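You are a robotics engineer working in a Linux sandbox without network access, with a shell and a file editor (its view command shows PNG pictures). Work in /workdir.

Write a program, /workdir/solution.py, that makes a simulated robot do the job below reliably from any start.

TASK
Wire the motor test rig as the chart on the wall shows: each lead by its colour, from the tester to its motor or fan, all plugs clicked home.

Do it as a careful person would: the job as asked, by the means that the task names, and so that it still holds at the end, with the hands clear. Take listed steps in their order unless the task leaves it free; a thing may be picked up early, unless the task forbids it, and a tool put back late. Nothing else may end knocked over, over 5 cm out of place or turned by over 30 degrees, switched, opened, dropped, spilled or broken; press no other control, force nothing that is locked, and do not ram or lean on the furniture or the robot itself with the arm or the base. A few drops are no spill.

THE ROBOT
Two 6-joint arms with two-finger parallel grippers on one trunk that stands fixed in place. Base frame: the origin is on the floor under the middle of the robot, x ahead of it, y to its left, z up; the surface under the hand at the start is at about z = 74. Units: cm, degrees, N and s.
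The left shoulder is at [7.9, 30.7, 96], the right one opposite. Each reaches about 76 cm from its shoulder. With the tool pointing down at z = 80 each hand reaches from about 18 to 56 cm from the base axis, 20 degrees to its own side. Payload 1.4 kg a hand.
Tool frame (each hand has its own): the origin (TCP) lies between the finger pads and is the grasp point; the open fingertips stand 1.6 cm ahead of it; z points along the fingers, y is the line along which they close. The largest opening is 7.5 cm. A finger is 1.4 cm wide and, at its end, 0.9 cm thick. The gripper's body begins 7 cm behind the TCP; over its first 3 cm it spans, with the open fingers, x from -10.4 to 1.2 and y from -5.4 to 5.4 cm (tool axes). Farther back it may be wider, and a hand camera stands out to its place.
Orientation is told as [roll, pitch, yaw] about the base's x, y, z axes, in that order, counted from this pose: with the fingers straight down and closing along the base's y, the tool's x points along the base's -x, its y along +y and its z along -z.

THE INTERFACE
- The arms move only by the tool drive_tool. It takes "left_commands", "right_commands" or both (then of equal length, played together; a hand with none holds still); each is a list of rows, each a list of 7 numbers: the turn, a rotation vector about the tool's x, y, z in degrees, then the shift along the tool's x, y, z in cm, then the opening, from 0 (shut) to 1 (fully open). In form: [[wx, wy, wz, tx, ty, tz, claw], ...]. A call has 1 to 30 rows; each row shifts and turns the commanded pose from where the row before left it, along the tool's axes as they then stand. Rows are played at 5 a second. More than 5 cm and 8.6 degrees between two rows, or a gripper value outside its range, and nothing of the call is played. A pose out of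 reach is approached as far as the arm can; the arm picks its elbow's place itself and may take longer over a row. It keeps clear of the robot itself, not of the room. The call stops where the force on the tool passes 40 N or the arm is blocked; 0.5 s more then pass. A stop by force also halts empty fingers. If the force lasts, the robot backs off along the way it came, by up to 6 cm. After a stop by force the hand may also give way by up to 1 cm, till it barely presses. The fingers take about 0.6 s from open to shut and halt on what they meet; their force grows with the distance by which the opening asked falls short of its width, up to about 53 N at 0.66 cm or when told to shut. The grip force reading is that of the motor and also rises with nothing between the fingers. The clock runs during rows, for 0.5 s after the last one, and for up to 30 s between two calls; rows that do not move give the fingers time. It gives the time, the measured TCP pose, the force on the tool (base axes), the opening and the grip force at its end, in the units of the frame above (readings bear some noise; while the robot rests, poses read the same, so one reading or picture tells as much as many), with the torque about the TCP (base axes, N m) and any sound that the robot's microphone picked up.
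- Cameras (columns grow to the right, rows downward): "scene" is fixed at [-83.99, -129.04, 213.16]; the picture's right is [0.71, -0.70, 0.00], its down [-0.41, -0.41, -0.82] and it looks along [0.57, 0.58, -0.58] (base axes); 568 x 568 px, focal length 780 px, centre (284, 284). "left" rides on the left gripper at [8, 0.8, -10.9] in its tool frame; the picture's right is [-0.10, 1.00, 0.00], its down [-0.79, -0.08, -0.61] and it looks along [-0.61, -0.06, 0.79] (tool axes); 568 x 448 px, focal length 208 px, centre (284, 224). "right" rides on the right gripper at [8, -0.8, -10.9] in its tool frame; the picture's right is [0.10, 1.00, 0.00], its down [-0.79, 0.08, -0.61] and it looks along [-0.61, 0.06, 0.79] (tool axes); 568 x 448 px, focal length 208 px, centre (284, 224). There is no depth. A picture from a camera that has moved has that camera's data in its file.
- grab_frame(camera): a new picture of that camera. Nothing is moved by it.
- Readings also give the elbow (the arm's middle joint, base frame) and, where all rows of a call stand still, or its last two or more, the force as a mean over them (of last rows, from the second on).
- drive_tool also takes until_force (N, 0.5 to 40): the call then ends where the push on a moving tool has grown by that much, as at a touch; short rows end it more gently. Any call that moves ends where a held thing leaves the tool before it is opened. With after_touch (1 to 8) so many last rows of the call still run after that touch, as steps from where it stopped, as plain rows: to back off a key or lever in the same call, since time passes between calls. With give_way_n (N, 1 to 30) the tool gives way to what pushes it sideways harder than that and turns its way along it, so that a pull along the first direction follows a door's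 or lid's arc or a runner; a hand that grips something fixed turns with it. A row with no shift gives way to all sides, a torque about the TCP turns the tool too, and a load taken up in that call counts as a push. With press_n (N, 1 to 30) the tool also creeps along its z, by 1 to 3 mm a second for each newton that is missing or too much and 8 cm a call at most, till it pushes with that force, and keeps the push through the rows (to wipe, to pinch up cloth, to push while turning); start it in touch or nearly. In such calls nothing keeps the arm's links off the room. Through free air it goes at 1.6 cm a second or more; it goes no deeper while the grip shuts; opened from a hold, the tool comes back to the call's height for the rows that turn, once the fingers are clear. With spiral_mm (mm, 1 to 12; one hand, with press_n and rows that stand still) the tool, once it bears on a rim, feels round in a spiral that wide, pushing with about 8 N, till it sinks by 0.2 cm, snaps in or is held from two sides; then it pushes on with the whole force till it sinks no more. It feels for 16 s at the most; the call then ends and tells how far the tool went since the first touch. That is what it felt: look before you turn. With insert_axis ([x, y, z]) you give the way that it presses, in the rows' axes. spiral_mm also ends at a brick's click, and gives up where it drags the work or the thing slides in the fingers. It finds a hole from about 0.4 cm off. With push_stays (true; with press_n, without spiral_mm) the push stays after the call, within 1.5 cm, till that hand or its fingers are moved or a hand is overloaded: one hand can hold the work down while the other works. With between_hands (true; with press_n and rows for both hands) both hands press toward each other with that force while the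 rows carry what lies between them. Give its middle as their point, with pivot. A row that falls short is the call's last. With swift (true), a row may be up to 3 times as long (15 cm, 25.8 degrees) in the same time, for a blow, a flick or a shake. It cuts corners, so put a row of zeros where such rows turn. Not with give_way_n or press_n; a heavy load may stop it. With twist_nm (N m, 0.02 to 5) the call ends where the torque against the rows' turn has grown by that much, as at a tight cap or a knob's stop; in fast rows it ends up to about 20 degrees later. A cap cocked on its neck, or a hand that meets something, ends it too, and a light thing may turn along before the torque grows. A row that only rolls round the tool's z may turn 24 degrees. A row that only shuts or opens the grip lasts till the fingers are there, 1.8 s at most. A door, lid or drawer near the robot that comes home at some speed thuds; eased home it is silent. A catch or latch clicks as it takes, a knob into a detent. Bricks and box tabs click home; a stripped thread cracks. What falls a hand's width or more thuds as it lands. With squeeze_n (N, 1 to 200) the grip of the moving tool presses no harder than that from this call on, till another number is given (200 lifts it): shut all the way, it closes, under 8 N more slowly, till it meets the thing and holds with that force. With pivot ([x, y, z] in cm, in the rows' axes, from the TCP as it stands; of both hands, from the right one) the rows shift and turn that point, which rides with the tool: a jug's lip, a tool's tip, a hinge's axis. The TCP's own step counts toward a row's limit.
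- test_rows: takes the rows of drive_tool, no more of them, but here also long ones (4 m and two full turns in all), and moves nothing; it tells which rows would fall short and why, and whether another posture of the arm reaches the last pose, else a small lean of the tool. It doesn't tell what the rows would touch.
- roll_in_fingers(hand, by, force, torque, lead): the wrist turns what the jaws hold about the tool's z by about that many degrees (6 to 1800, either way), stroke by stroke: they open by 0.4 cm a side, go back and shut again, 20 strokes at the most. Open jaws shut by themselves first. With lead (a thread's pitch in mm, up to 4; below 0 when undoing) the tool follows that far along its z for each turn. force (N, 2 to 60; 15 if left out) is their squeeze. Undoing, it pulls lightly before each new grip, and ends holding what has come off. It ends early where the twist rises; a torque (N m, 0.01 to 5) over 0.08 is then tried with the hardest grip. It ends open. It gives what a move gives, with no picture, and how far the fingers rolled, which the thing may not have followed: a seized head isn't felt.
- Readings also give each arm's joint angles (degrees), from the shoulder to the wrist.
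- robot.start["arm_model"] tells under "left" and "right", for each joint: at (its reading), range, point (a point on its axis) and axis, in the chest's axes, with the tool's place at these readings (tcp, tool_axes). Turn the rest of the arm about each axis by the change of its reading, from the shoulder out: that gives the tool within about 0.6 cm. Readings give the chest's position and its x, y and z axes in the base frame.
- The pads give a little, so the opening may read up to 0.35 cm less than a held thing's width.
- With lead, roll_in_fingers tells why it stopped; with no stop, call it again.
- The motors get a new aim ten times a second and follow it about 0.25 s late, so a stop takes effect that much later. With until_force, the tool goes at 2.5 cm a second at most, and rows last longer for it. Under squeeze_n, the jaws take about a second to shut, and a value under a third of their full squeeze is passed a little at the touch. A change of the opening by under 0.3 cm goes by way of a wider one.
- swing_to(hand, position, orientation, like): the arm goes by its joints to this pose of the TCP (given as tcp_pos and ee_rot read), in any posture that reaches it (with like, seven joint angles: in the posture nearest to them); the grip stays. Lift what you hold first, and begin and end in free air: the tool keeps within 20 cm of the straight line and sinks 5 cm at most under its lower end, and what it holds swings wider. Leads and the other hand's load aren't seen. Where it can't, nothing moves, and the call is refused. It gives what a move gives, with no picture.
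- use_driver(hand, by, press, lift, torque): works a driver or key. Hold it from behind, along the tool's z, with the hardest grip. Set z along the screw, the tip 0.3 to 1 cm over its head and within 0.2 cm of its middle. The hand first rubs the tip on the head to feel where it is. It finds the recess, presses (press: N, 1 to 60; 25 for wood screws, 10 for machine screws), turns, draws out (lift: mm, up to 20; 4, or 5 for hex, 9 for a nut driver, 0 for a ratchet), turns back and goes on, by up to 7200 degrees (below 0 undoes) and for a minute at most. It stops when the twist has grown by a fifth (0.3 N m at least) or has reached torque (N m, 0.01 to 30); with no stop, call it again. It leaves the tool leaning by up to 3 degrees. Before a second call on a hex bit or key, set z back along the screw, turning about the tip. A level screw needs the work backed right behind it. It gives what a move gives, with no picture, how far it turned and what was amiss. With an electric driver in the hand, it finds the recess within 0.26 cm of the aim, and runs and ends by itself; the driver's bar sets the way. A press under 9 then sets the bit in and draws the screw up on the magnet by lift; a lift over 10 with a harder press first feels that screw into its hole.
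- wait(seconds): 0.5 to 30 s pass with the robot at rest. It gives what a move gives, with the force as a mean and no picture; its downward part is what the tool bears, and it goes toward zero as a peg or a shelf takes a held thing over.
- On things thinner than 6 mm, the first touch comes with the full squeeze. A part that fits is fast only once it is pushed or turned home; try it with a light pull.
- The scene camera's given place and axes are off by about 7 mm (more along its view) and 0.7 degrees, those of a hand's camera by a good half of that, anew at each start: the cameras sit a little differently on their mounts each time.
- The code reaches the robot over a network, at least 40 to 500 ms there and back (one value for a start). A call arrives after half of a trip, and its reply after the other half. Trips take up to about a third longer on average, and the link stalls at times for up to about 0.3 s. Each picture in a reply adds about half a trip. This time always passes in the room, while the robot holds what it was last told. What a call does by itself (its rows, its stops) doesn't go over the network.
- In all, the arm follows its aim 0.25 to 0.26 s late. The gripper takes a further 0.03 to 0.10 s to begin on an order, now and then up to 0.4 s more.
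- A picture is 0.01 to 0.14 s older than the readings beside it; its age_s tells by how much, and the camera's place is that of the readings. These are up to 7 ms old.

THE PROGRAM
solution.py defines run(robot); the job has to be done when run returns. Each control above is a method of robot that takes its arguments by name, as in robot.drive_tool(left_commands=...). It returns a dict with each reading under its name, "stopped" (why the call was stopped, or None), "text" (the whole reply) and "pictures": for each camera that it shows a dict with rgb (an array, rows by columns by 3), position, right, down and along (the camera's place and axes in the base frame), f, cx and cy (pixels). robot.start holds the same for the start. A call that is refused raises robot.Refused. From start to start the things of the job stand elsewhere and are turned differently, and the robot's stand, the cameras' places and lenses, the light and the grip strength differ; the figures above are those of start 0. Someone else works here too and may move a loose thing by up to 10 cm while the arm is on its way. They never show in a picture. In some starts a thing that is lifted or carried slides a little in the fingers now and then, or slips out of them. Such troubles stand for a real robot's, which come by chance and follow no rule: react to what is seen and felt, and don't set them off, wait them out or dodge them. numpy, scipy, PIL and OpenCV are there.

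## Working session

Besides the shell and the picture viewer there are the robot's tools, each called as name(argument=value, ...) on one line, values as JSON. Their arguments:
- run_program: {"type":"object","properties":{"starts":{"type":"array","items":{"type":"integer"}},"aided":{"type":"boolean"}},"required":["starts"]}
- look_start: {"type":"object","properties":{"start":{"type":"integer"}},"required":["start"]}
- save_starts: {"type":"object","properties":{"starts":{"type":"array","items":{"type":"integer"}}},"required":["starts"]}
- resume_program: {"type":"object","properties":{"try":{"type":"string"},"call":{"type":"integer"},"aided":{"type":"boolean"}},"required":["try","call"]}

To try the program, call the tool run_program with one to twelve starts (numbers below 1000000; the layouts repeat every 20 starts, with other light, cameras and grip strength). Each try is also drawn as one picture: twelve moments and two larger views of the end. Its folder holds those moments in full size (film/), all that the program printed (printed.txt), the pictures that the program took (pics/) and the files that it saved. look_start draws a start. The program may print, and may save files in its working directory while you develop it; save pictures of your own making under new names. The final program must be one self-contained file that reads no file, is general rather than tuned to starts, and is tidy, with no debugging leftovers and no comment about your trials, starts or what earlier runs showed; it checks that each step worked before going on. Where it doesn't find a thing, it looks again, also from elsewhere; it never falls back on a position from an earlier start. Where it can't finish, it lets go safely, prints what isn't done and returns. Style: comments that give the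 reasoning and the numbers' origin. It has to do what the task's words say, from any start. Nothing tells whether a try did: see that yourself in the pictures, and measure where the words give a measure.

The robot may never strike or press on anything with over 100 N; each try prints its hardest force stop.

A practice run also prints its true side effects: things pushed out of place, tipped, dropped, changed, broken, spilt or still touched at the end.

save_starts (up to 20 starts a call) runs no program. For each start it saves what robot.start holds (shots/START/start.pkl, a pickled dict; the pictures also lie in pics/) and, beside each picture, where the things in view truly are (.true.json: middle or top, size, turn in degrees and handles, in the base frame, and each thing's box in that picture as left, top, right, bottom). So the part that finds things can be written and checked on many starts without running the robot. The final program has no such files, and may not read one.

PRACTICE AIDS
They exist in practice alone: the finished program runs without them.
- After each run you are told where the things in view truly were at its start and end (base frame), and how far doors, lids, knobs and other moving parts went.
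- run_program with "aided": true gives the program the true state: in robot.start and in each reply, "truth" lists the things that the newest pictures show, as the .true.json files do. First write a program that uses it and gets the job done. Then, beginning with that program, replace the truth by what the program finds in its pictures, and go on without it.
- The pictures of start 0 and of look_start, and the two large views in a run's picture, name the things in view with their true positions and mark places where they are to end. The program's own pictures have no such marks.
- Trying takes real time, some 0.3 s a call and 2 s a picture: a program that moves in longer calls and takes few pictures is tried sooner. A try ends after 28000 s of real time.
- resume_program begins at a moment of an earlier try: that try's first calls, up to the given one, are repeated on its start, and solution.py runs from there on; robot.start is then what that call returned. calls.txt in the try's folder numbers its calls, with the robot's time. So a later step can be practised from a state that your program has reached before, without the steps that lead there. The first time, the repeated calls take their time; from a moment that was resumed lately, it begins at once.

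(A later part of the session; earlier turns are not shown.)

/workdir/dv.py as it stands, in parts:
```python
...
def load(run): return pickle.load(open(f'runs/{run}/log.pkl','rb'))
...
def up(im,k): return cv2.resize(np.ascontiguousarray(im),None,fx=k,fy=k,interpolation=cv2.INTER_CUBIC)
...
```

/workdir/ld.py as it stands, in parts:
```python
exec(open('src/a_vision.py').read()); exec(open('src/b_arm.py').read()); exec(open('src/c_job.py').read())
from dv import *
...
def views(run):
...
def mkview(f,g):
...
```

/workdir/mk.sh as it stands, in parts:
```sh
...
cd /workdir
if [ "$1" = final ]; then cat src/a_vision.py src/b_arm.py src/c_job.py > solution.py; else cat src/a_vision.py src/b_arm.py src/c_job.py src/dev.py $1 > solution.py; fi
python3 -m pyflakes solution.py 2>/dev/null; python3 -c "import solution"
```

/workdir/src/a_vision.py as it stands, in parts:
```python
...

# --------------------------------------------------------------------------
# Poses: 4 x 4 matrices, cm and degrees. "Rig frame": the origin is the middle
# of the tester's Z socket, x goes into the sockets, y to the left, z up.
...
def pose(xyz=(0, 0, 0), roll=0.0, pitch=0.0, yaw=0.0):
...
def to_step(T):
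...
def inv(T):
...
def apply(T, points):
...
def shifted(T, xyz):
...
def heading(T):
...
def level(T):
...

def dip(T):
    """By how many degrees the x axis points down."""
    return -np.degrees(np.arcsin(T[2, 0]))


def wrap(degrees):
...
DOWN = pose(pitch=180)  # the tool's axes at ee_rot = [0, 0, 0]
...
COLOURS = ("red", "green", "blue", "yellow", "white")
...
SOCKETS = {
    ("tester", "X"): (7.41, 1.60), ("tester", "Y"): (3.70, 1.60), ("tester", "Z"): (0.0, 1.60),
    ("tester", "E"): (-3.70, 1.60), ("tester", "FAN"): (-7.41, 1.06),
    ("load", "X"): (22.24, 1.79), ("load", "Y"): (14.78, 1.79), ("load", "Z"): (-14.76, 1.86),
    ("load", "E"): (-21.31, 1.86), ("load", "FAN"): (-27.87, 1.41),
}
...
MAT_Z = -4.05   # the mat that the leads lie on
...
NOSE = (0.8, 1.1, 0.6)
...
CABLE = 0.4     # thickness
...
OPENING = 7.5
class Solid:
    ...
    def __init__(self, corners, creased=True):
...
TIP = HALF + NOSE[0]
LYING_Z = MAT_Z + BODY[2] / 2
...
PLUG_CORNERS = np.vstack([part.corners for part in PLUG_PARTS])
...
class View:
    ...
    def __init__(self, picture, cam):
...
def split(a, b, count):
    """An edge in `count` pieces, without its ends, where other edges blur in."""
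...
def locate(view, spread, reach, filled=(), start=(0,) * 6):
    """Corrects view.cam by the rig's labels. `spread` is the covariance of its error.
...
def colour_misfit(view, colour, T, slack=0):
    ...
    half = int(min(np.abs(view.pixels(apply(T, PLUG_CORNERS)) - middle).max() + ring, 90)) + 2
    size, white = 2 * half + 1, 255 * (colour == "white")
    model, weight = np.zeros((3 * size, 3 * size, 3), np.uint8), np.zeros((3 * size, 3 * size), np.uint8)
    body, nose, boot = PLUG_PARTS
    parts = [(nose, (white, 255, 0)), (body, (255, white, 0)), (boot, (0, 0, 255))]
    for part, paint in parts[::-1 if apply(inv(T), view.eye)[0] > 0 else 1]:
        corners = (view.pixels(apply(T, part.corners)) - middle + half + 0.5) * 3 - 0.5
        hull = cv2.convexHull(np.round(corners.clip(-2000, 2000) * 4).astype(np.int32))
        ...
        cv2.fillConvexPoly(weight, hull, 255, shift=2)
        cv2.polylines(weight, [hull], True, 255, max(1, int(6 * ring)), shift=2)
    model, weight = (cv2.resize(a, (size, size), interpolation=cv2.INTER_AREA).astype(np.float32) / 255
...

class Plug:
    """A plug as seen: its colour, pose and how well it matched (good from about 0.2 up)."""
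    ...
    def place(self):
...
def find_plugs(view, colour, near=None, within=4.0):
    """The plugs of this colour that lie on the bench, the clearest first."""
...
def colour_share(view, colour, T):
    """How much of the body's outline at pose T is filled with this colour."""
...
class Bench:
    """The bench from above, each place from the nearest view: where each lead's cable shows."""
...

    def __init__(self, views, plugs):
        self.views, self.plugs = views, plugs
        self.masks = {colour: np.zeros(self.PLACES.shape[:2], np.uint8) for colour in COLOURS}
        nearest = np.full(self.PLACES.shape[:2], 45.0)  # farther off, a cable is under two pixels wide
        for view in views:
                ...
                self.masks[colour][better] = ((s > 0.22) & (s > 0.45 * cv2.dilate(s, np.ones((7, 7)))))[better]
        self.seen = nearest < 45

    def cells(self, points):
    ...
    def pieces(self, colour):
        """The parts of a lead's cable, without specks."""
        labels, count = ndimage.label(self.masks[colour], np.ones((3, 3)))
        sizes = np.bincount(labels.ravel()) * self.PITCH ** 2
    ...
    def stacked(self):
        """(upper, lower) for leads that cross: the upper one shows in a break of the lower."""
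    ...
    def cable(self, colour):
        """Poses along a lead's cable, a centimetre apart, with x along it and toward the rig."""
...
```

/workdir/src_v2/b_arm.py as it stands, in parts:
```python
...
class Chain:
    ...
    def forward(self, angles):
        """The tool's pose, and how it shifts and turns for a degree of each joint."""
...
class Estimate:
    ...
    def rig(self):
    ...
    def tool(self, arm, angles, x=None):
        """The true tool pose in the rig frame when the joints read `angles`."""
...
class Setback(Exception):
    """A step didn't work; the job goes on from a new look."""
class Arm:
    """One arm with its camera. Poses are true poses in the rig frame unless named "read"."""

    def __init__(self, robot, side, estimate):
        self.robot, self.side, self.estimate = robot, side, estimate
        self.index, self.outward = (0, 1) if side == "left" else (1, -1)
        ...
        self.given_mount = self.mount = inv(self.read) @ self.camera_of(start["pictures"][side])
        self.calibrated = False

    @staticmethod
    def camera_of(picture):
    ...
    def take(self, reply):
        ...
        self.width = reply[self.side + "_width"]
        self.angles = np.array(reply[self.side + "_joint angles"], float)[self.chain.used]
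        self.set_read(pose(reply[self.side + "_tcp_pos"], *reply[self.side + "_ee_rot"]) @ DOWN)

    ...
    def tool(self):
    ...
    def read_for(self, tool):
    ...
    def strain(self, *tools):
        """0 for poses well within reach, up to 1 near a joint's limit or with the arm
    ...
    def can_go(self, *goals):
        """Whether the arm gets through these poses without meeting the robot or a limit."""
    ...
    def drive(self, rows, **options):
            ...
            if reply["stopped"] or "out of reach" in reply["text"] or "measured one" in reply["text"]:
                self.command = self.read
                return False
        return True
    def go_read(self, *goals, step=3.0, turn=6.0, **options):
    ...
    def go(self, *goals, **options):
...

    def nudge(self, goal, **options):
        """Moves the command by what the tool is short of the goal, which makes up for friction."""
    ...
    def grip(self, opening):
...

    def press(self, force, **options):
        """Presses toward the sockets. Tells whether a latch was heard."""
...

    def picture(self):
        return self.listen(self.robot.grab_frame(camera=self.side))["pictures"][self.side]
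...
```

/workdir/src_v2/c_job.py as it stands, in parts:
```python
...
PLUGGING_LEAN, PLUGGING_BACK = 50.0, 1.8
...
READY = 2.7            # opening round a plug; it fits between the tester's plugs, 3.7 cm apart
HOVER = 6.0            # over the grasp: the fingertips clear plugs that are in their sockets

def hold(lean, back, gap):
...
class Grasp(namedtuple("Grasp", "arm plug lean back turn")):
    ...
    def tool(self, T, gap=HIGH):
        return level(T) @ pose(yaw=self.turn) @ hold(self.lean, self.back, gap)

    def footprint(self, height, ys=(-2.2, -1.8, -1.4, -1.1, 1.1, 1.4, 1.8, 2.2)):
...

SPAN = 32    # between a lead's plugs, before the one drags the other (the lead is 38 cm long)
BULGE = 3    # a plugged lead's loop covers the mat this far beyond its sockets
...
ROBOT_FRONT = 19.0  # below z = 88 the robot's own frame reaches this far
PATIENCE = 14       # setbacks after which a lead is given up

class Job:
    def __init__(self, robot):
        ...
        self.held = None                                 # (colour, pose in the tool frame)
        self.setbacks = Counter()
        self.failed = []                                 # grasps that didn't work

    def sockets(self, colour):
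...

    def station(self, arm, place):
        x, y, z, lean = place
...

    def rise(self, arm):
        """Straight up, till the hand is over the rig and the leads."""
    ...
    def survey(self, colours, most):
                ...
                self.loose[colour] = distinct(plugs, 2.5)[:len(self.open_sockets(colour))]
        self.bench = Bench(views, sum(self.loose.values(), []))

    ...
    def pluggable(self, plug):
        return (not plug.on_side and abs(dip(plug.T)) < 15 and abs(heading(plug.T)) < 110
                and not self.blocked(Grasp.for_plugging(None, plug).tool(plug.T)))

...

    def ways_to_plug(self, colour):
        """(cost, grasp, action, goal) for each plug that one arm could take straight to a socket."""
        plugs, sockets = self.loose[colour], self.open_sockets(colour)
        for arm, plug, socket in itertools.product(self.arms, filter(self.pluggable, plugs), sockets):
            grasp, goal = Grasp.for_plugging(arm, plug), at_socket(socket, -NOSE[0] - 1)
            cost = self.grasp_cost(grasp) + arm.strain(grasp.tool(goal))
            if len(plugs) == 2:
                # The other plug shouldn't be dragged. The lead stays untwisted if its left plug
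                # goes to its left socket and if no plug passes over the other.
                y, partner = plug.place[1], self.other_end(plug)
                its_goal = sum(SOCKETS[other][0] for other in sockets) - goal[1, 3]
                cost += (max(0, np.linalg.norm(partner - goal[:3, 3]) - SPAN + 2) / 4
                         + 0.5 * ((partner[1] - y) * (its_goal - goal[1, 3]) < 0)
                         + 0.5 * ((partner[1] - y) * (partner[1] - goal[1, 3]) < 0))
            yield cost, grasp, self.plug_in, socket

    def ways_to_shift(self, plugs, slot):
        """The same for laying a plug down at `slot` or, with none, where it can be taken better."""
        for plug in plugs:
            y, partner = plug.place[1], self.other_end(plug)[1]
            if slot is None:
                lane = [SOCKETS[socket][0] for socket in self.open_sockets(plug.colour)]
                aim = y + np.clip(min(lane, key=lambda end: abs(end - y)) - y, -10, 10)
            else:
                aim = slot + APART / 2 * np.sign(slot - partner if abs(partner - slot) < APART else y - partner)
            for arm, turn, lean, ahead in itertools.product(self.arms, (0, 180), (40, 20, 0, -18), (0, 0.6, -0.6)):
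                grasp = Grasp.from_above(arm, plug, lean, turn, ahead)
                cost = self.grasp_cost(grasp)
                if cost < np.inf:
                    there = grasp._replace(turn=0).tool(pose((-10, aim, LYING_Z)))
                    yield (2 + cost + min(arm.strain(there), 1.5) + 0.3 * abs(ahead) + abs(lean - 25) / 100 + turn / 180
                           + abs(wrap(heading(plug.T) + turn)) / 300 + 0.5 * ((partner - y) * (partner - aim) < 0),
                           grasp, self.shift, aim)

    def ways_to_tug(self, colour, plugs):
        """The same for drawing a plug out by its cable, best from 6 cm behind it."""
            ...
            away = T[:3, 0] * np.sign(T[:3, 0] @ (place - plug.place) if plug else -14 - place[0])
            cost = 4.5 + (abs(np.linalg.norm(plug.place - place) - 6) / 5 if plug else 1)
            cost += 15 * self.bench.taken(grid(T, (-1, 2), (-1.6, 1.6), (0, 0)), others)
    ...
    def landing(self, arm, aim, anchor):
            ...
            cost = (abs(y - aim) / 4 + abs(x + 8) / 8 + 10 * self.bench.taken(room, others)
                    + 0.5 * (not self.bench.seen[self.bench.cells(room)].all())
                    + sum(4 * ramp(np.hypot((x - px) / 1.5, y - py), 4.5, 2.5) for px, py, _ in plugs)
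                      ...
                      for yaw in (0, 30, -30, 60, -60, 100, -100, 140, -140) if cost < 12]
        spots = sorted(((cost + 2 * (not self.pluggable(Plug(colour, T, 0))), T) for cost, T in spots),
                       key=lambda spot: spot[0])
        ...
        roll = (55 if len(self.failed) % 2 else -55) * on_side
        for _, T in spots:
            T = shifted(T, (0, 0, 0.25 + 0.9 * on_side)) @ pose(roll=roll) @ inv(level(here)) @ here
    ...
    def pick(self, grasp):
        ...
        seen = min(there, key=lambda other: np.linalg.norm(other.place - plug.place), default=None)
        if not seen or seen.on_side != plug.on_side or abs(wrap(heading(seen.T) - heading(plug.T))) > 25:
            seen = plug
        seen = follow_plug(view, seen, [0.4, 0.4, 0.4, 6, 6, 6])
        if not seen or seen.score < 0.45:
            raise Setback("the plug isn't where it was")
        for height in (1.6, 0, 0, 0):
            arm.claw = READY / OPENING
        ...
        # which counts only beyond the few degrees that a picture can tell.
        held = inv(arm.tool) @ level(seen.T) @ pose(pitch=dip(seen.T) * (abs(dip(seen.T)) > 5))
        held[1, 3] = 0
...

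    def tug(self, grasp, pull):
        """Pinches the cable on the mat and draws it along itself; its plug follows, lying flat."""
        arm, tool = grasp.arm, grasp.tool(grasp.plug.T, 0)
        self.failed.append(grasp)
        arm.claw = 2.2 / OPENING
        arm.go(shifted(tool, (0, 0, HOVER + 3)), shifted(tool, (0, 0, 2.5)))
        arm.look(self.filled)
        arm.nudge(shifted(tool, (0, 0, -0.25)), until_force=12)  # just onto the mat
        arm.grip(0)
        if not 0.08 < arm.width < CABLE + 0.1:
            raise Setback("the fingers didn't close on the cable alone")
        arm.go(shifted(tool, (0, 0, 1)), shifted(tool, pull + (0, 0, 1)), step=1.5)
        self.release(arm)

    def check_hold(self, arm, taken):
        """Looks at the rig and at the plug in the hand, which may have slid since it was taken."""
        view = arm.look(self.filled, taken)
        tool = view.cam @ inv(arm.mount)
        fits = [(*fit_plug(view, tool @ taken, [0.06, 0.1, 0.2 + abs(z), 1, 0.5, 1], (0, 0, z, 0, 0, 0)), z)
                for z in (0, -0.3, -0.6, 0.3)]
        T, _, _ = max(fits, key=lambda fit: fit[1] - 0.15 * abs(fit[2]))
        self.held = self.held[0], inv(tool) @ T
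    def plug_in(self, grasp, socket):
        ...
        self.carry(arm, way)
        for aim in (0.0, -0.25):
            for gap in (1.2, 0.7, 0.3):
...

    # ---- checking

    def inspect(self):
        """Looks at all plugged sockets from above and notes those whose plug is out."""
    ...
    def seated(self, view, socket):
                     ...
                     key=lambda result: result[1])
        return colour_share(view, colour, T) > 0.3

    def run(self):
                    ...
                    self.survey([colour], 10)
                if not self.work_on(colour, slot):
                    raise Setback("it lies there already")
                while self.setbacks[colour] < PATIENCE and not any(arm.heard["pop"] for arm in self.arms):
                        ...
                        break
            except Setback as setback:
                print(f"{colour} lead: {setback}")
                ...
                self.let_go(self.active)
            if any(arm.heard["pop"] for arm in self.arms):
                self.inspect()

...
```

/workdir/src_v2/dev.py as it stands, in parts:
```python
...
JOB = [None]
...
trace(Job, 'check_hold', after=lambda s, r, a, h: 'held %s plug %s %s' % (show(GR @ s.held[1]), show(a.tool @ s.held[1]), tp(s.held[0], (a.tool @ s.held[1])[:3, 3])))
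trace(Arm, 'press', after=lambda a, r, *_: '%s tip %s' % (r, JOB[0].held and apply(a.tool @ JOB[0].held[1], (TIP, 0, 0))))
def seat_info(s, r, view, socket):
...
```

View /workdir/view/b.png

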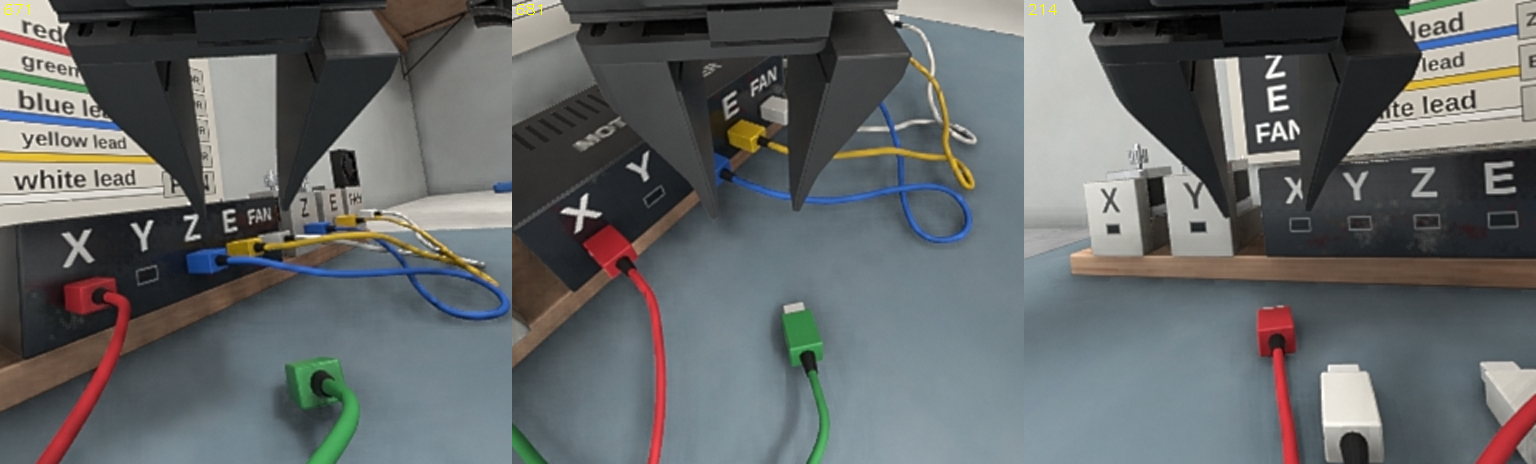

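View /workdir/view/a.png

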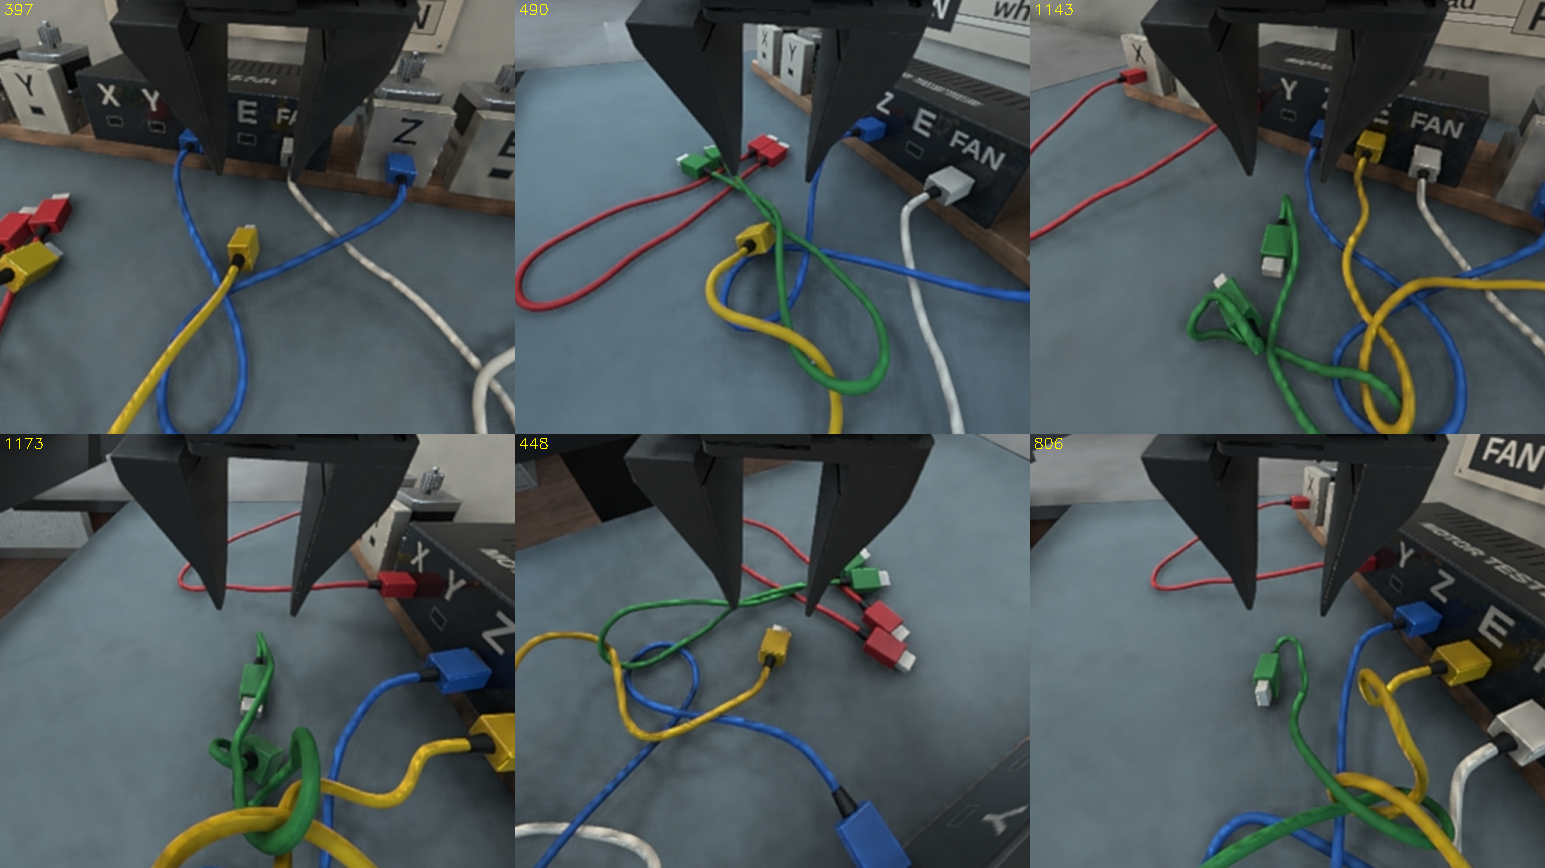

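```bash
cd /workdir && python3 - <<'E'
import re
def sub(s, a, b, new, incl=False):
    i=s.index(a); j=s.index(b,i)
    return s[:i]+new+s[j:]
# ---------------- vision
s=open('src/a_vision.py').read()
s=s.replace('''    size, white = 2 * half + 1, 255 * (colour == "white")
    model, weight = np.zeros((3 * size, 3 * size, 3), np.uint8), np.zeros((3 * size, 3 * size), np.uint8)
''','''    size, white = 2 * half + 1, 255 * (colour == "white")
    fine = 3 if half < 20 else 1  # a small plug is drawn finer than the pixels
    model, weight = np.zeros((fine * size, fine * size, 3), np.uint8), np.zeros((fine * size, fine * size), np.uint8)
''').replace("- middle + half + 0.5) * 3 - 0.5","- middle + half + 0.5) * fine - 0.5").replace("max(1, int(6 * ring))","max(1, int(2 * fine * ring))")
s=s.replace('''    def __init__(self, views, plugs):
        self.views, self.plugs = views, plugs
        self.masks = {colour: np.zeros(self.PLACES.shape[:2], np.uint8) for colour in COLOURS}
''','''    def __init__(self, views, plugs, older=None):
        """What these views don't show is kept from the `older` map."""
        self.views, self.plugs = views, plugs
        self.masks = {colour: older.masks[colour].copy() if older else np.zeros(self.PLACES.shape[:2], np.uint8)
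                      for colour in COLOURS}
''').replace('''        self.seen = nearest < 45
''','''        self.fresh = nearest < 45
        self.seen = self.fresh | (older.seen if older else False)
''').replace('''        labels, count = ndimage.label(self.masks[colour], np.ones((3, 3)))''','''        labels, count = ndimage.label(self.masks[colour] & self.fresh, np.ones((3, 3)))''').replace("The parts of a lead's cable, without specks.","The parts of a lead's cable that were just seen, without specks.")
s=s.replace('''def dip(T):
    """By how many degrees the x axis points down."""
    return -np.degrees(np.arcsin(T[2, 0]))
''','''def dip(T):
    """By how many degrees the x axis points down."""
    return -np.degrees(np.arcsin(np.clip(T[2, 0], -1, 1)))
''')
open('src/a_vision.py','w').write(s)
# ---------------- arm
s=open('src/b_arm.py').read()
s=sub(s,"    def press(self, force","    def picture(self)",'''    def braced(self, tool, point, force):
        """The read pose to ask for so that the tool stays at `tool` while it pushes toward the
        sockets with `force` at `point`: each joint is asked beyond by as much as it will yield."""
        angles, _ = self.estimate.angles(self, tool)
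        _, J = self.chain.forward(angles)
        turn = self.estimate.rig[:3, :3]
        push, lever = turn[:, 0] * force, turn @ (point - tool[:3, 3])
        torques = (np.degrees(J[:3].T @ push) + J[3:].T @ np.cross(lever, push)) / 100  # N m
        return self.chain.forward(angles + self.YIELD * torques)[0]

    def press(self, way, home, point):
        """Slides through the poses `way`, then pushes toward `home` ever harder, till a latch is
        heard (it takes 6 to 14 N) or the hand tips, as it does on a flat face. Tells whether it was."""
        lag, before = self.command @ inv(self.read), self.heard["snap"]
        going = self.go_read(*(lag @ self.read_for(T) for T in way), step=0.15)
        for force in (3, 6, 10, 14, 18):
            if going and self.heard["snap"] == before and np.linalg.norm(to_step(inv(home) @ self.tool)[3:]) < 3:
                going = self.go_read(lag @ self.braced(home, point, force), step=0.3, turn=1.0)
        self.go_read(lag @ self.read_for(home), step=0.6, turn=2.0)
        return self.heard["snap"] > before

''')
s=s.replace('''    """One arm with its camera. Poses are true poses in the rig frame unless named "read"."""
''','''    """One arm with its camera. Poses are true poses in the rig frame unless named "read"."""

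    YIELD = np.array([0.72] * 3 + [5.7] * 3)  # degrees per N m: the wrist's motors are much the softer
''')
s=s.replace('''        self.calibrated = False

''','''        self.calibrated = self.adrift = False

''',1)
s=s.replace('''                self.command = self.read
                return False''','''                self.command, self.adrift = self.read, True
                return False''')
s=s.replace('''    def nudge(self, goal, **options):''','''    def station(self, place):
        """Goes to a place (x, y, z, lean) in free air, given in the base frame for the left arm;
        the right one mirrors it. After a stop the commanded pose is only roughly known, and a
        move by the joints sets it anew."""
        x, y, z, lean = place
        goal = pose((x, y * self.outward, z), pitch=-lean) @ DOWN
        if self.go_read(goal, step=4.0, turn=8.0) and self.adrift:
            try:
                self.take(self.robot.swing_to(hand=self.side, position=goal[:3, 3].tolist(), orientation=[0, -lean, 0],
                                              like=self.posture))
                self.adrift = False
            except self.robot.Refused:
                pass

    def nudge(self, goal, **options):''')
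s=s.replace('''        self.angles = np.array(reply[self.side + "_joint angles"], float)[self.chain.used]
''','''        self.posture = reply[self.side + "_joint angles"]
        self.angles = np.array(self.posture, float)[self.chain.used]
''')
open('src/b_arm.py','w').write(s)
# ---------------- job
s=open('src/c_job.py').read()
s=sub(s,"    def station(self, arm, place):","    def rise(","")
s=re.sub(r"self\.station\((\w+), ",r"\1.station(",s)
s=s.replace("self.bench = Bench(views, sum(self.loose.values(), []))","self.bench = Bench(views, sum(self.loose.values(), []), self.bench)")
s=s.replace('''        return level(T) @ pose(yaw=self.turn) @ hold(self.lean, self.back, gap)
''','''        """For plugging, the hand follows a plug whose tail is propped up."""
        pitch = dip(T) if self.lean == PLUGGING_LEAN and dip(T) > CLEAR_DIP else 0
        return level(T) @ pose(pitch=pitch, yaw=self.turn) @ hold(self.lean, self.back, gap)
''')
s=s.replace('''HOVER = 6.0 ''','''CLEAR_DIP = 6.0        # a picture tells a plug's dip to some 3 degrees; twice that is surely there
HOVER = 6.0 ''')
s=sub(s,"SPAN = 32 ","# --------------------------------------------------------------------------\n# The job",'''SPAN = 32    # a lead is 38 cm long; with its plugs farther apart than this it is taut
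SLACK = 25   # up to here the springy cable doesn't drag the one plug after the other
APART = 5.2  # between the plugs of a lead that is laid aside: room for a finger
NEAR = 2.5   # a plug this close to where it should lie is left there
MAT_Y = (-41, 37)
SHARED_Y = (-15, 12)  # both arms reach this part of the bench

# A lead as the plan sees it: the y range of its loose plugs and of its sockets, whether one end
# is in already, whether it has to be laid better first, and a cost for starting with it now.
Lead = namedtuple("Lead", "lying lane begun awkward delay")


def gap_between(a, b):
    return max(a[0] - b[1], b[0] - a[1])


def covered(lying, lane):
    """How surely (0 to 1) the loop of a lead plugged in at `lane` lies on or by these plugs."""
    return min(max((4 - gap_between(lying, lane)) / 2.5, 0), 1)


def first_move(leads, done, stacked):
    """(colour, None) to plug a lead in, or (colour, y) to lay it aside there.

    A plugged lead lies over whatever is loose in front of its sockets, and such a plug can
    hardly be got out without pulling on it. So this searches for the cheapest way in which each
    lead finds its lane clear, counted in plugs moved. `done`: the lanes of finished leads."""
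    lanes = [lead.lane for lead in leads.values()] + done
    edges = sorted({round(y) for lane in lanes for y in (lane[1] + 4.5 + APART / 2, lane[0] - 4.5 - APART / 2)})
    slots = [edges[0] - 4, *edges, edges[-1] + 9]
    tick = itertools.count()
    queue, settled = [(0, 0, {colour: lead.lying for colour, lead in leads.items()}, None)], set()
    while True:
        cost, _, lying, first = heapq.heappop(queue)
        if not lying:
            return first
        if tuple(lying.items()) in settled:
            continue
        settled.add(tuple(lying.items()))
        untouched = {colour for colour in lying if lying[colour] is leads[colour].lying}
        looped = done + [lead.lane for colour, lead in leads.items() if colour not in lying]
        for colour, here in lying.items():
            lead, rest = leads[colour], {other: there for other, there in lying.items() if other != colour}
            lift = (colour in untouched) * sum(1.2 * ((upper, colour) in stacked) for upper in untouched)
            lift += 0 if first else lead.delay

            def carrying(goal, stretch):
                way = (min(here[0], goal[0]), max(here[1], goal[1]))
                return 0.15 * sum(gap_between(way, there) < 0 for there in rest.values()) + 0.3 * max(0, stretch - SLACK)

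            # The first plug can go to the nearer socket; the other one lies still meanwhile.
            stretch = 0 if lead.begun else min(max(abs(y - here[0]), abs(y - here[1])) for y in lead.lane)
            moves = [(None, rest, carrying(lead.lane, stretch) + 2 * (lead.awkward and colour in untouched)
                      + 7 * sum(covered(there, lead.lane) for there in rest.values()))]
            for y in () if lead.begun else slots:
                slot = (y - APART / 2, y + APART / 2)
                steps = [(old, new) for old, new in zip(here, slot) if abs(new - old) > NEAR]
                stretch = max(slot[1] - here[0], here[1] - slot[0])
                if steps and stretch < SPAN + 4 and all(gap_between(slot, there) > 3.5 for there in rest.values()):
                    moves.append((y, {**lying, colour: slot}, carrying(slot, stretch) + stretch / 60
                                  + sum(1 + 2 * (min(step) < SHARED_Y[0] and max(step) > SHARED_Y[1]) for step in steps)
                                  + 0.15 * max(0, MAT_Y[0] - slot[0], slot[1] - MAT_Y[1])
                                  + 3 * max((covered(slot, lane) for lane in looped), default=0)))
            for y, after, extra in moves:
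                heapq.heappush(queue, (cost + lift + extra, next(tick), after, first or (colour, y)))


''')
open('src/c_job.py','w').write(s)
E
cat > p1.py <<'E'
exec(open('ld.py').read())
import time
chart={'X': 'red', 'Y': 'green', 'Z': 'blue', 'E': 'yellow', 'FAN': 'white'}
for s in range(20):
    P={}
    for f in glob.glob(f'shots/{s}/pics/*.true.json'):
        t=json.load(open(f)); t=t if isinstance(t,list) else t['things']
        for a in t:
            if 'plug' in a['name']: P.setdefault(a['name'].split()[0],set()).add(tuple(a['centre']))
    off=1.23
    leads={c:Lead((min(p[1]-off for p in P[c]),max(p[1]-off for p in P[c])),sorted(SOCKETS[k][0] for k in SOCKETS if chart[k[1]]==c),False,min(p[0] for p in P[c])<32,0) for c in P}
    done=[];out=[];t0=time.time();tt=None
    txt=' '.join('%s%.0f%s'%(c[0],np.mean(l.lying),'*'*l.awkward) for c,l in sorted(leads.items(),key=lambda a:-a[1].lying[0]))
    while leads and len(out)<12:
        c,y=first_move(leads,done,set()); tt=tt or time.time()-t0; out.append(c[0].upper() if y is None else f'{c[0]}>{y}')
        if y is None: done.append(leads.pop(c).lane)
        else: leads[c]=leads[c]._replace(lying=(y-2.6,y+2.6),awkward=False)
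    print(s,txt,'|',' '.join(out),'%.1fs'%tt)
E
python3 p1.py
```

```text
0 g10 y-0 w-12 r-23 b-35 | g>29 R W Y G B 0.0s
1 g26 y16 w-0 r-12 b-16 | b>-35 w>-22 r>3 W Y g>29 R G B 0.2s
2 g24 y8 w1 r-13 b-15 | g>29 b>-35 w>-22 y>0 R W Y G B 0.2s
3 g10 y-2 w-9 r-19 b-36 | g>29 R W Y G B 0.0s
4 g27 y11 w1 r-14 b-20 | b>-39 w>-28 y>-3 G R Y W B 0.2s
5 y14 g13* w4 r-11 b-24 | b>-35 w>-22 r>3 W Y g>29 R G B 0.4s
6 g14 y4 w-8 r-8* b-31 | y>29 G R b>-35 W B Y 0.3s
7 g21 y6 w-3 r-16 b-25* | b>-39 w>-28 y>-3 G R Y W B 0.1s
8 y6 g3 w-9 r-20 b-30 | y>29 G R b>-35 W B Y 0.2s
9 g20 y11 r-11 w-12 b-25 | g>29 y>0 R b>-35 W Y G B 0.2s
10 g20 y11 w-4 r-13 b-19 | g>29 b>-35 w>-22 y>0 R W Y G B 0.2s
11 g19 y8 w-7 r-13 b-24 | b>-39 w>-28 y>-3 G R Y W B 0.2s
12 g20 y4 w-5 r-17 b-30 | b>-39 w>-28 y>-3 G R Y W B 0.1s
13 g13* y8 w-6 r-20 b-32* | b>-35 y>29 G R W B Y 0.2s
14 g26 y8 w-2 r-14 b-25 | b>-39 w>-28 y>-3 G R Y W B 0.1s
15 g20 y4 w-5 r-17 b-29* | b>-39 w>-28 y>-3 G R Y W B 0.1s
16 g20 y11 w-1 r-11 b-20 | g>29 b>-35 w>-22 y>0 R W Y G B 0.1s
17 g19* y12 w0 r-13 b-28 | b>-35 g>29 w>-22 y>0 R W Y G B 0.3s
18 g22 y8 w-0 r-4 b-15 | b>-35 g>38 r>22 W B Y R G 0.1s
19 g21* y8 w4 r-10 b-16* | b>-35 w>-22 y>0 g>29 R W Y G B 0.2s
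```

```bash
cd /workdir && python3 - <<'E'
def sub(s, a, b, new):
    i=s.index(a); j=s.index(b,i)
    return s[:i]+new+s[j:]
s=open('src/c_job.py').read()
s=sub(s,"            # The first plug can go to the nearer socket;","            for y in () if lead.begun",'''            # The first plug goes to the nearer socket; the other shouldn't be dragged, least onto a loop.
            stretch, nearer = min((max(abs(y - here[0]), abs(y - here[1])) * (not lead.begun), y) for y in lead.lane)
            dragged = [nearer + SLACK * np.sign(here[0] - nearer)] * 2
            moves = [(None, rest, carrying(lead.lane, stretch) + 2 * (lead.awkward and colour in untouched)
                      + 3 * (stretch > SLACK + 2) * max((covered(dragged, lane) for lane in looped), default=0)
                      + 7 * sum(covered(there, lead.lane) for there in rest.values()))]
''')
s=s.replace('''        return (not plug.on_side and abs(dip(plug.T)) < 15 and abs(heading(plug.T)) < 110
''','''        return (abs(plug.T[2, 1]) < 0.4 and -10 < dip(plug.T) < 28 and abs(heading(plug.T)) < 110
''')
s=sub(s,"    def ways_to_plug(","    def ways_to_tug(",'''    def ways_to_plug(self, colour):
        """(cost, grasp, action, goal) for each plug that one arm could take straight to a socket."""
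        plugs, sockets = self.loose[colour], self.open_sockets(colour)
        for arm, plug, socket in itertools.product(self.arms, filter(self.pluggable, plugs), sockets):
            grasp, goal = Grasp.for_plugging(arm, plug), at_socket(socket, -NOSE[0] - 1)
            cost = self.grasp_cost(grasp) + arm.strain(grasp.tool(goal))
            if len(plugs) == 2:
                # The other plug lies still unless it is dragged or this one passes over it, which
                # twists the lead. The loop lies flat if the left plug goes to the left socket.
                y, partner = plug.place[1], self.other_end(plug)
                its_goal = sum(SOCKETS[other][0] for other in sockets) - goal[1, 3]
                cost += (0.1 * max(0, np.linalg.norm(partner - goal[:3, 3]) - SLACK)
                         + 1.5 * passes(y, goal[1, 3], partner[1])
                         + 0.4 * ((partner[1] - y) * (its_goal - goal[1, 3]) < 0)
                         + 0.6 * (min(partner[1], its_goal) < SHARED_Y[0] - 3 and max(partner[1], its_goal) > SHARED_Y[1]))
            yield cost, grasp, self.plug_in, socket

    def ways_to_shift(self, plug, aim=None):
        """The same for laying a plug down at y = `aim` or, with none, where it can be taken better."""
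        y, partner = plug.place[1], self.other_end(plug)[1]
        if aim is None:
            lane = [SOCKETS[socket][0] for socket in self.open_sockets(plug.colour)]
            aim = y + np.clip(min(lane, key=lambda end: abs(end - y)) - y, -8, 8)
            if len(lane) == 2 and passes(y, aim + APART * np.sign(aim - y), partner):
                aim = y
        for arm, turn, lean, ahead in itertools.product(self.arms, (0, 180), (40, 20, 0, -18), (0, 0.6, -0.6)):
            grasp = Grasp.from_above(arm, plug, lean, turn, ahead)
            cost = self.grasp_cost(grasp)
            if cost < np.inf:
                there = grasp._replace(turn=0).tool(pose((-10, aim, LYING_Z)))
                yield (2.5 + cost + min(arm.strain(there), 2.5) + 0.3 * abs(ahead) + abs(lean - 25) / 100 + turn / 180
                       + abs(wrap(heading(plug.T) + turn)) / 300 - 0.4 * (not self.pluggable(plug)),
                       grasp, self.shift, aim)

''')
s=s.replace('''def covered(lying, lane):''','''def passes(start, end, y):
    return (y - start) * (y - end) < 0


def covered(lying, lane):''')
s=s.replace("cost = 4.5 + (abs(np.linalg.norm","cost = 5.5 + (abs(np.linalg.norm")
s=sub(s,"        spots = sorted(((cost + 2 * (not self.pluggable","        for _, T in spots:",'''        spots = sorted(spots, key=lambda spot: spot[0])[:400]
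        spots.sort(key=lambda spot: spot[0] + 2 * (not self.pluggable(Plug(colour, spot[1], 0))))
        # A plug on its side tips over beyond 37 degrees. It is tried to both sides in turn, as the
        # cable's twist may work against one; it fits its socket either way up.
        on_side = Plug(colour, here, 0).on_side
        self.tipped[colour] += on_side
        roll = 60 * (-1) ** self.tipped[colour] * on_side
''')
s=s.replace("+ 0.5 * (not self.bench.seen[","+ 1.5 * (not self.bench.seen[")
s=s.replace('''        self.setbacks = Counter()
''','''        self.setbacks = Counter()
        self.tipped = Counter()                          # tries to tip a plug off its side
''')
s=s.replace('''        if not seen or seen.on_side != plug.on_side or abs(wrap(heading(seen.T) - heading(plug.T))) > 25:
            seen = plug
        seen = follow_plug(view, seen, [0.4, 0.4, 0.4, 6, 6, 6])
        if not seen or seen.score < 0.45:
            raise Setback("the plug isn't where it was")
''','''        guesses = [other for other in [seen, plug] if other and abs(wrap(heading(other.T) - heading(plug.T))) < 25]
        seen = max(filter(None, (follow_plug(view, guess, [0.4, 0.4, 0.4, 6, 6, 6]) for guess in guesses)),
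                   key=lambda other: other.score, default=None)
        if not seen or seen.score < 0.42 or (seen.on_side and grasp.lean == PLUGGING_LEAN):
            raise Setback("the plug isn't as it was")
''').replace("pose(pitch=dip(seen.T) * (abs(dip(seen.T)) > 5))","pose(pitch=dip(seen.T) * (abs(dip(seen.T)) > CLEAR_DIP))")
s=sub(s,"    def tug(self","    def check_hold(",'''    def tug(self, grasp, pull):
        """Pinches the cable on the mat and draws it along itself; its plug follows."""
        arm, (colour, T) = grasp.arm, (grasp.plug.colour, grasp.plug.T)
        self.failed.append(grasp)
        arm.claw = 2.2 / OPENING
        arm.go(shifted(grasp.tool(T), (0, 0, HOVER + 3)), shifted(grasp.tool(T), (0, 0, 3)))
        near = [shifted(other, (0, 0, T[2, 3] - other[2, 3]))
                for other in Bench([arm.look(self.filled)], self.bench.plugs).cable(colour)]
        closest = min(near, key=lambda other: np.linalg.norm((other - T)[:3, 3]), default=None)
        if closest is None or np.linalg.norm((closest - T)[:3, 3]) > 2:
            raise Setback("the cable isn't where it was")
        tool = grasp.tool(shifted(T, (0, 1, 0) * ((closest - T)[:3, 3] @ T[:3, :3]) @ T[:3, :3].T), 0)
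        arm.nudge(shifted(tool, (0, 0, 1)))
        arm.nudge(shifted(tool, (0, 0, -0.25)))  # just onto the mat
        arm.grip(0)
        if not 0.08 < arm.width < CABLE + 0.1:
            raise Setback("the fingers didn't close on the cable alone")
        arm.go(shifted(tool, (0, 0, 1)), shifted(tool, pull + (0, 0, 1)), step=1.5)
        self.release(arm)

''')
s=sub(s,"        for aim in (0.0, -0.25):","    # ---- checking",'''        for aside, top, bottom in OFFERS:
            def tool(gap, height):
                return shifted(at_socket(socket, gap, height), (0, aside, 0)) @ inv(self.held[1])

            for gap in (1.2, 0.7, 0.4):
                self.check_hold(arm, taken)
                arm.nudge(tool(gap, top))
            if arm.press([tool(-0.5, top), tool(-0.6, bottom)], tool(-NOSE[0], 0), at_socket(socket, -TIP)[:3, 3]):
                self.filled.add(socket)
                return self.release(arm)
            self.carry(arm, [at_socket(socket, 1.8, 0.3)], step=0.6)
        raise Setback("the plug didn't click home")

    def do_best(self, colour, *kinds):
        """Goes the cheapest way that the arm can. `kinds`: the ways of each kind, with what
        those of the next kind cost at least, which are only worked out if need be."""
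        ways = []
        for kind, limit in kinds:
            ways = sorted(ways + list(kind), key=lambda way: way[0])
            for cost, grasp, action, goal in [way for way in ways if way[0] < limit][:30]:
                self.use(grasp.arm)
                # Tried 6 mm nearer to the robot, as the closer look may move the goal.
                tool = shifted(grasp.tool(grasp.plug.T), (-0.6, 0, 0))
                way = [shifted(tool, (0, 0, HOVER + 3)), tool, shifted(tool, (-0.5, 0, HOVER))]
                if action == self.plug_in:
                    way += [grasp.tool(at_socket(goal, 3.5, 2.5)), grasp.tool(at_socket(goal, -NOSE[0]))]
                if grasp.arm.can_go(*way):
                    action(grasp, goal)
                    if action != self.tug:
                        self.failed.pop()
                    self.setbacks[colour] += 0.4 * (action != self.plug_in)
                    return action
            ways = [way for way in ways if way[0] >= limit]
        raise Setback("no plug is within reach" if self.loose[colour] else "no loose plug is to be seen")

    def lay_aside(self, colour, slot):
        """Moves a lead's plugs to both sides of y = `slot`: the leading one first, so that neither
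        passes over the other."""
        plugs = self.loose[colour]
        ahead = 1 if plugs and slot > np.mean([plug.place[1] for plug in plugs]) else -1
        self.setbacks[colour] += 0.2
        for side in (ahead, -ahead):
            plugs = sorted(self.loose[colour], key=lambda plug: side * plug.place[1])[-1:]
            aim = slot + side * APART / 2
            if not plugs or abs(plugs[0].place[1] - aim) > NEAR:
                action = self.do_best(colour, (self.ways_to_shift(plugs[0], aim) if plugs else (), 5.5),
                                      (self.ways_to_tug(colour, plugs), 20))
                if action == self.tug or side != ahead:
                    return
                self.survey([colour], 6)

    def wire(self, colour):
        """Plugs a lead in, after laying its plugs better where they can't be taken so."""
        while True:
            plugs = self.loose[colour]
            self.do_best(colour, (self.ways_to_plug(colour), 2.1),
                         ((way for plug in plugs for way in self.ways_to_shift(plug)), 5.5),
                         (self.ways_to_tug(colour, plugs), 20))
            if not self.open_sockets(colour) or self.setbacks[colour] >= PATIENCE or self.popped():
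                return
            self.survey([colour], 6)

''')
s=s.replace('''    def inspect(self):''','''    def popped(self):
        return any(arm.heard["pop"] for arm in self.arms)

    def inspect(self):''')
s=sub(s,"                if not self.work_on(colour, slot):\n                    raise","            except Setback as setback:",'''                if slot is None:
                    self.wire(colour)
                else:
                    self.lay_aside(colour, slot)
''')
s=s.replace('''            if any(arm.heard["pop"] for arm in self.arms):
                self.inspect()''','''            if self.popped():
                self.inspect()''')
s=s.replace('''        return colour_share(view, colour, T) > 0.3
''','''        # A plug that only rests in the mouth stands out by the length of its nose.
        return colour_share(view, colour, T) > 0.3 and T[0, 3] - home[0, 3] > -0.7 * NOSE[0]
''')
s=s.replace('''PATIENCE = 14 ''','''# How a plug's tip is offered to a socket, try after try: so far aside, sliding down between these
# heights. The mouth leads it in from 2 mm off, and on the flat face it slides down by itself.
OFFERS = ((0, 0.25, 0.1), (0, 0.6, -0.45), (0.25, 0.45, -0.3), (-0.25, 0.45, -0.3))
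PATIENCE = 14 ''')
open('src/c_job.py','w').write(s)
d=open('src/dev.py').read()
d=d.replace("""'%s tip %s' % (r, JOB[0].held and apply(a.tool @ JOB[0].held[1], (TIP, 0, 0))))""","""'%s tip %s' % (r, JOB[0].held and apply(a.tool @ JOB[0].held[1], (TIP, 0, 0))))""")
open('src/dev.py','w').write(d)
E
./mk.sh; python3 p1.py | cut -c1-90; sed -n '/def landing/,/# ---- handling/p' src/c_job.py
```

```text
0 g10 y-0 w-12 r-23 b-35 | g>29 R W Y G B 0.0s
1 g26 y16 w-0 r-12 b-16 | b>-35 w>-22 r>3 W Y g>29 R G B 0.3s
2 g24 y8 w1 r-13 b-15 | g>29 b>-35 w>-22 y>0 R W Y G B 0.2s
3 g10 y-2 w-9 r-19 b-36 | g>29 R W Y G B 0.0s
4 g27 y11 w1 r-14 b-20 | b>-39 w>-28 y>-3 G R Y W B 0.3s
5 y14 g13* w4 r-11 b-24 | b>-35 w>-22 r>3 W Y g>29 R G B 0.4s
6 g14 y4 w-8 r-8* b-31 | y>-22 G R w>7 Y B W 0.3s
7 g21 y6 w-3 r-16 b-25* | b>-39 w>-28 y>-3 G R Y W B 0.1s
8 y6 g3 w-9 r-20 b-30 | g>29 b>-35 y>0 R W Y G B 0.2s
9 g20 y11 r-11 w-12 b-25 | g>29 y>0 R b>-35 W Y G B 0.2s
10 g20 y11 w-4 r-13 b-19 | g>29 b>-35 w>-22 y>0 R W Y G B 0.2s
11 g19 y8 w-7 r-13 b-24 | b>-39 w>-28 y>-3 G R Y W B 0.2s
12 g20 y4 w-5 r-17 b-30 | b>-39 w>-28 y>-3 G R Y W B 0.1s
13 g13* y8 w-6 r-20 b-32* | b>-35 y>22 r>3 W Y g>29 R G B 0.2s
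14 g26 y8 w-2 r-14 b-25 | b>-39 w>-28 y>-3 G R Y W B 0.1s
15 g20 y4 w-5 r-17 b-29* | b>-39 w>-28 y>-3 G R Y W B 0.1s
16 g20 y11 w-1 r-11 b-20 | g>29 b>-35 w>-22 y>0 R W Y G B 0.1s
17 g19* y12 w0 r-13 b-28 | b>-35 g>29 w>-22 y>0 R W Y G B 0.3s
18 g22 y8 w-0 r-4 b-15 | b>-35 g>38 r>22 W B Y R G 0.1s
19 g21* y8 w4 r-10 b-16* | b>-35 w>-22 y>0 g>29 R W Y G B 0.2s
    def landing(self, arm, aim, anchor):
        """Poses for the held plug over a clear spot near y = `aim`, the best first: facing the
        rig, where it can be taken for plugging."""
        colour, held = self.held
        here = arm.tool @ held
        others = [other for other in COLOURS if other != colour]
        plugs = [plug.place for plug in self.bench.plugs if plug in self.loose[plug.colour]]
        spots = []
        for x, y in itertools.product(np.arange(-4, -21, -1.6), np.arange(MAT_Y[0] + 2, MAT_Y[1] + 7, 1.3)):
            room = grid(pose((x, y, LYING_Z)), (-3, 1.6), (-2.4, 2.4), (0, 0))
            cost = (abs(y - aim) / 4 + abs(x + 8) / 8 + 10 * self.bench.taken(room, others)
                    + 1.5 * (not self.bench.seen[self.bench.cells(room)].all())
                    + sum(4 * ramp(np.hypot((x - px) / 1.5, y - py), 4.5, 2.5) for px, py, _ in plugs)
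                    + max(0, np.hypot(x - anchor[0], y - anchor[1]) - SPAN + 3)
                    + sum(x > -11 and abs(y - SOCKETS[socket][0]) < 4 for socket in self.filled))
            spots += [(cost + abs(yaw) / 60, pose((x, y, LYING_Z), yaw=yaw))
                      for yaw in (0, 30, -30, 60, -60, 100, -100, 140, -140) if cost < 12]
        spots = sorted(spots, key=lambda spot: spot[0])[:400]
        spots.sort(key=lambda spot: spot[0] + 2 * (not self.pluggable(Plug(colour, spot[1], 0))))
        # A plug on its side tips over beyond 37 degrees. It is tried to both sides in turn, as the
        # cable's twist may work against one; it fits its socket either way up.
        on_side = Plug(colour, here, 0).on_side
        self.tipped[colour] += on_side
        roll = 60 * (-1) ** self.tipped[colour] * on_side
        for _, T in spots:
            T = shifted(T, (0, 0, 0.25 + 0.9 * on_side)) @ pose(roll=roll) @ inv(level(here)) @ here
            tool = T @ inv(held)
            lowest = apply(tool, HAND_POINTS)[:, 2].min()
            if not self.blocked(tool) and arm.strain(tool) < 1:
                yield shifted(T, (0, 0, max(0, MAT_Z + 0.3 - lowest)))

    # ---- handling
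```

```bash
cd /workdir && python3 - <<'E'
s=open('src/c_job.py').read()
s=s.replace("np.arange(MAT_Y[0] + 2, MAT_Y[1] + 7, 1.3)","np.arange(MAT_Y[0] - 2, MAT_Y[1] + 7, 1.3)")
s=s.replace('''                    + max(0, np.hypot(x - anchor[0], y - anchor[1]) - SPAN + 3)
''','''                    + max(0, np.hypot(x - anchor[0], y - anchor[1]) - SPAN + 3) + 1.5 * passes(aim, y, anchor[1])
''')
s=s.replace('''            T = shifted(T, (0, 0, 0.25 + 0.9 * on_side)) @ pose(roll=roll) @ inv(level(here)) @ here
            tool = T @ inv(held)
            lowest = apply(tool, HAND_POINTS)[:, 2].min()
''','''            T = T @ pose(roll=roll) @ inv(level(here)) @ here
            tool = T @ inv(held)
            lowest = min(apply(tool, HAND_POINTS)[:, 2].min(), apply(T, PLUG_CORNERS)[:, 2].min())
''').replace("max(0, MAT_Z + 0.3 - lowest)","MAT_Z + 0.25 - lowest")
open('src/c_job.py','w').write(s)
E
cat > prof.py <<'E'
exec(open('ld.py').read())
import time,cProfile,pstats
V=[(n,f,g) for n,f,g in views('013_start4') if g['width']>7 and g['located']][3:15]
def go():
    for n,f,g in V:
        v=mkview(f,g); t=time.time()
        ps=[p for c in COLOURS for p in find_plugs(v,c)]; t1=time.time()
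        b=Bench([v],ps); t2=time.time(); b.stacked(); t3=time.time()
        locate(v,np.diag([.2]*3+[.5]*3)**2,1.0)
        print(n,len(ps),'%.1f %.1f %.1f %.1f'%(t1-t,t2-t1,t3-t2,time.time()-t3))
cProfile.run('go()','prof.out'); pstats.Stats('prof.out').sort_stats('tottime').print_stats(12)
E
python3 prof.py | cut -c1-150 | grep -v "^$"
```

```text
32 10 14.0 0.3 0.1 0.2
34 7 17.7 0.2 0.0 0.2
51 7 12.9 0.2 0.0 0.2
53 9 5.4 0.2 0.1 0.2
55 10 15.0 0.2 0.0 0.2
57 7 12.8 0.3 0.0 0.2
60 7 4.0 0.2 0.0 0.2
77 7 5.8 0.2 0.0 0.2
79 6 3.2 0.3 0.0 0.2
96 6 3.7 0.2 0.0 0.2
98 7 3.4 0.2 0.0 0.2
100 9 10.9 0.2 0.0 0.2
Mon Dec 21 11:45:44 2026    prof.out
         8003518 function calls (7987090 primitive calls) in 114.922 seconds
   Ordered by: internal time
   List reduced from 616 to 12 due to restriction <12>
   ncalls  tottime  percall  cumtime  percall filename:lineno(function)
    33233   48.939    0.001   48.939    0.001 {matchTemplate}
   219519    7.328    0.000    7.418    0.000 <string>:203(pixels)
    16561    6.258    0.000   67.877    0.004 <string>:504(colour_misfit)
     1947    4.901    0.003   21.089    0.011 <string>:467(plug_edges)
   217720    3.212    0.000    3.389    0.000 <string>:44(apply)
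   211209    3.149    0.000    3.149    0.000 {method 'reduce' of 'numpy.ufunc' objects}
    35046    3.061    0.000    4.521    0.000 <string>:149(hides)
     3236    2.153    0.001    2.303    0.001 <string>:212(on_plane)
    17224    1.866    0.000    2.572    0.000 <string>:18(pose)
    72481    1.236    0.000    1.236    0.000 {Rodrigues}
    43665    1.208    0.000    3.934    0.000 <string>:301(split)
```

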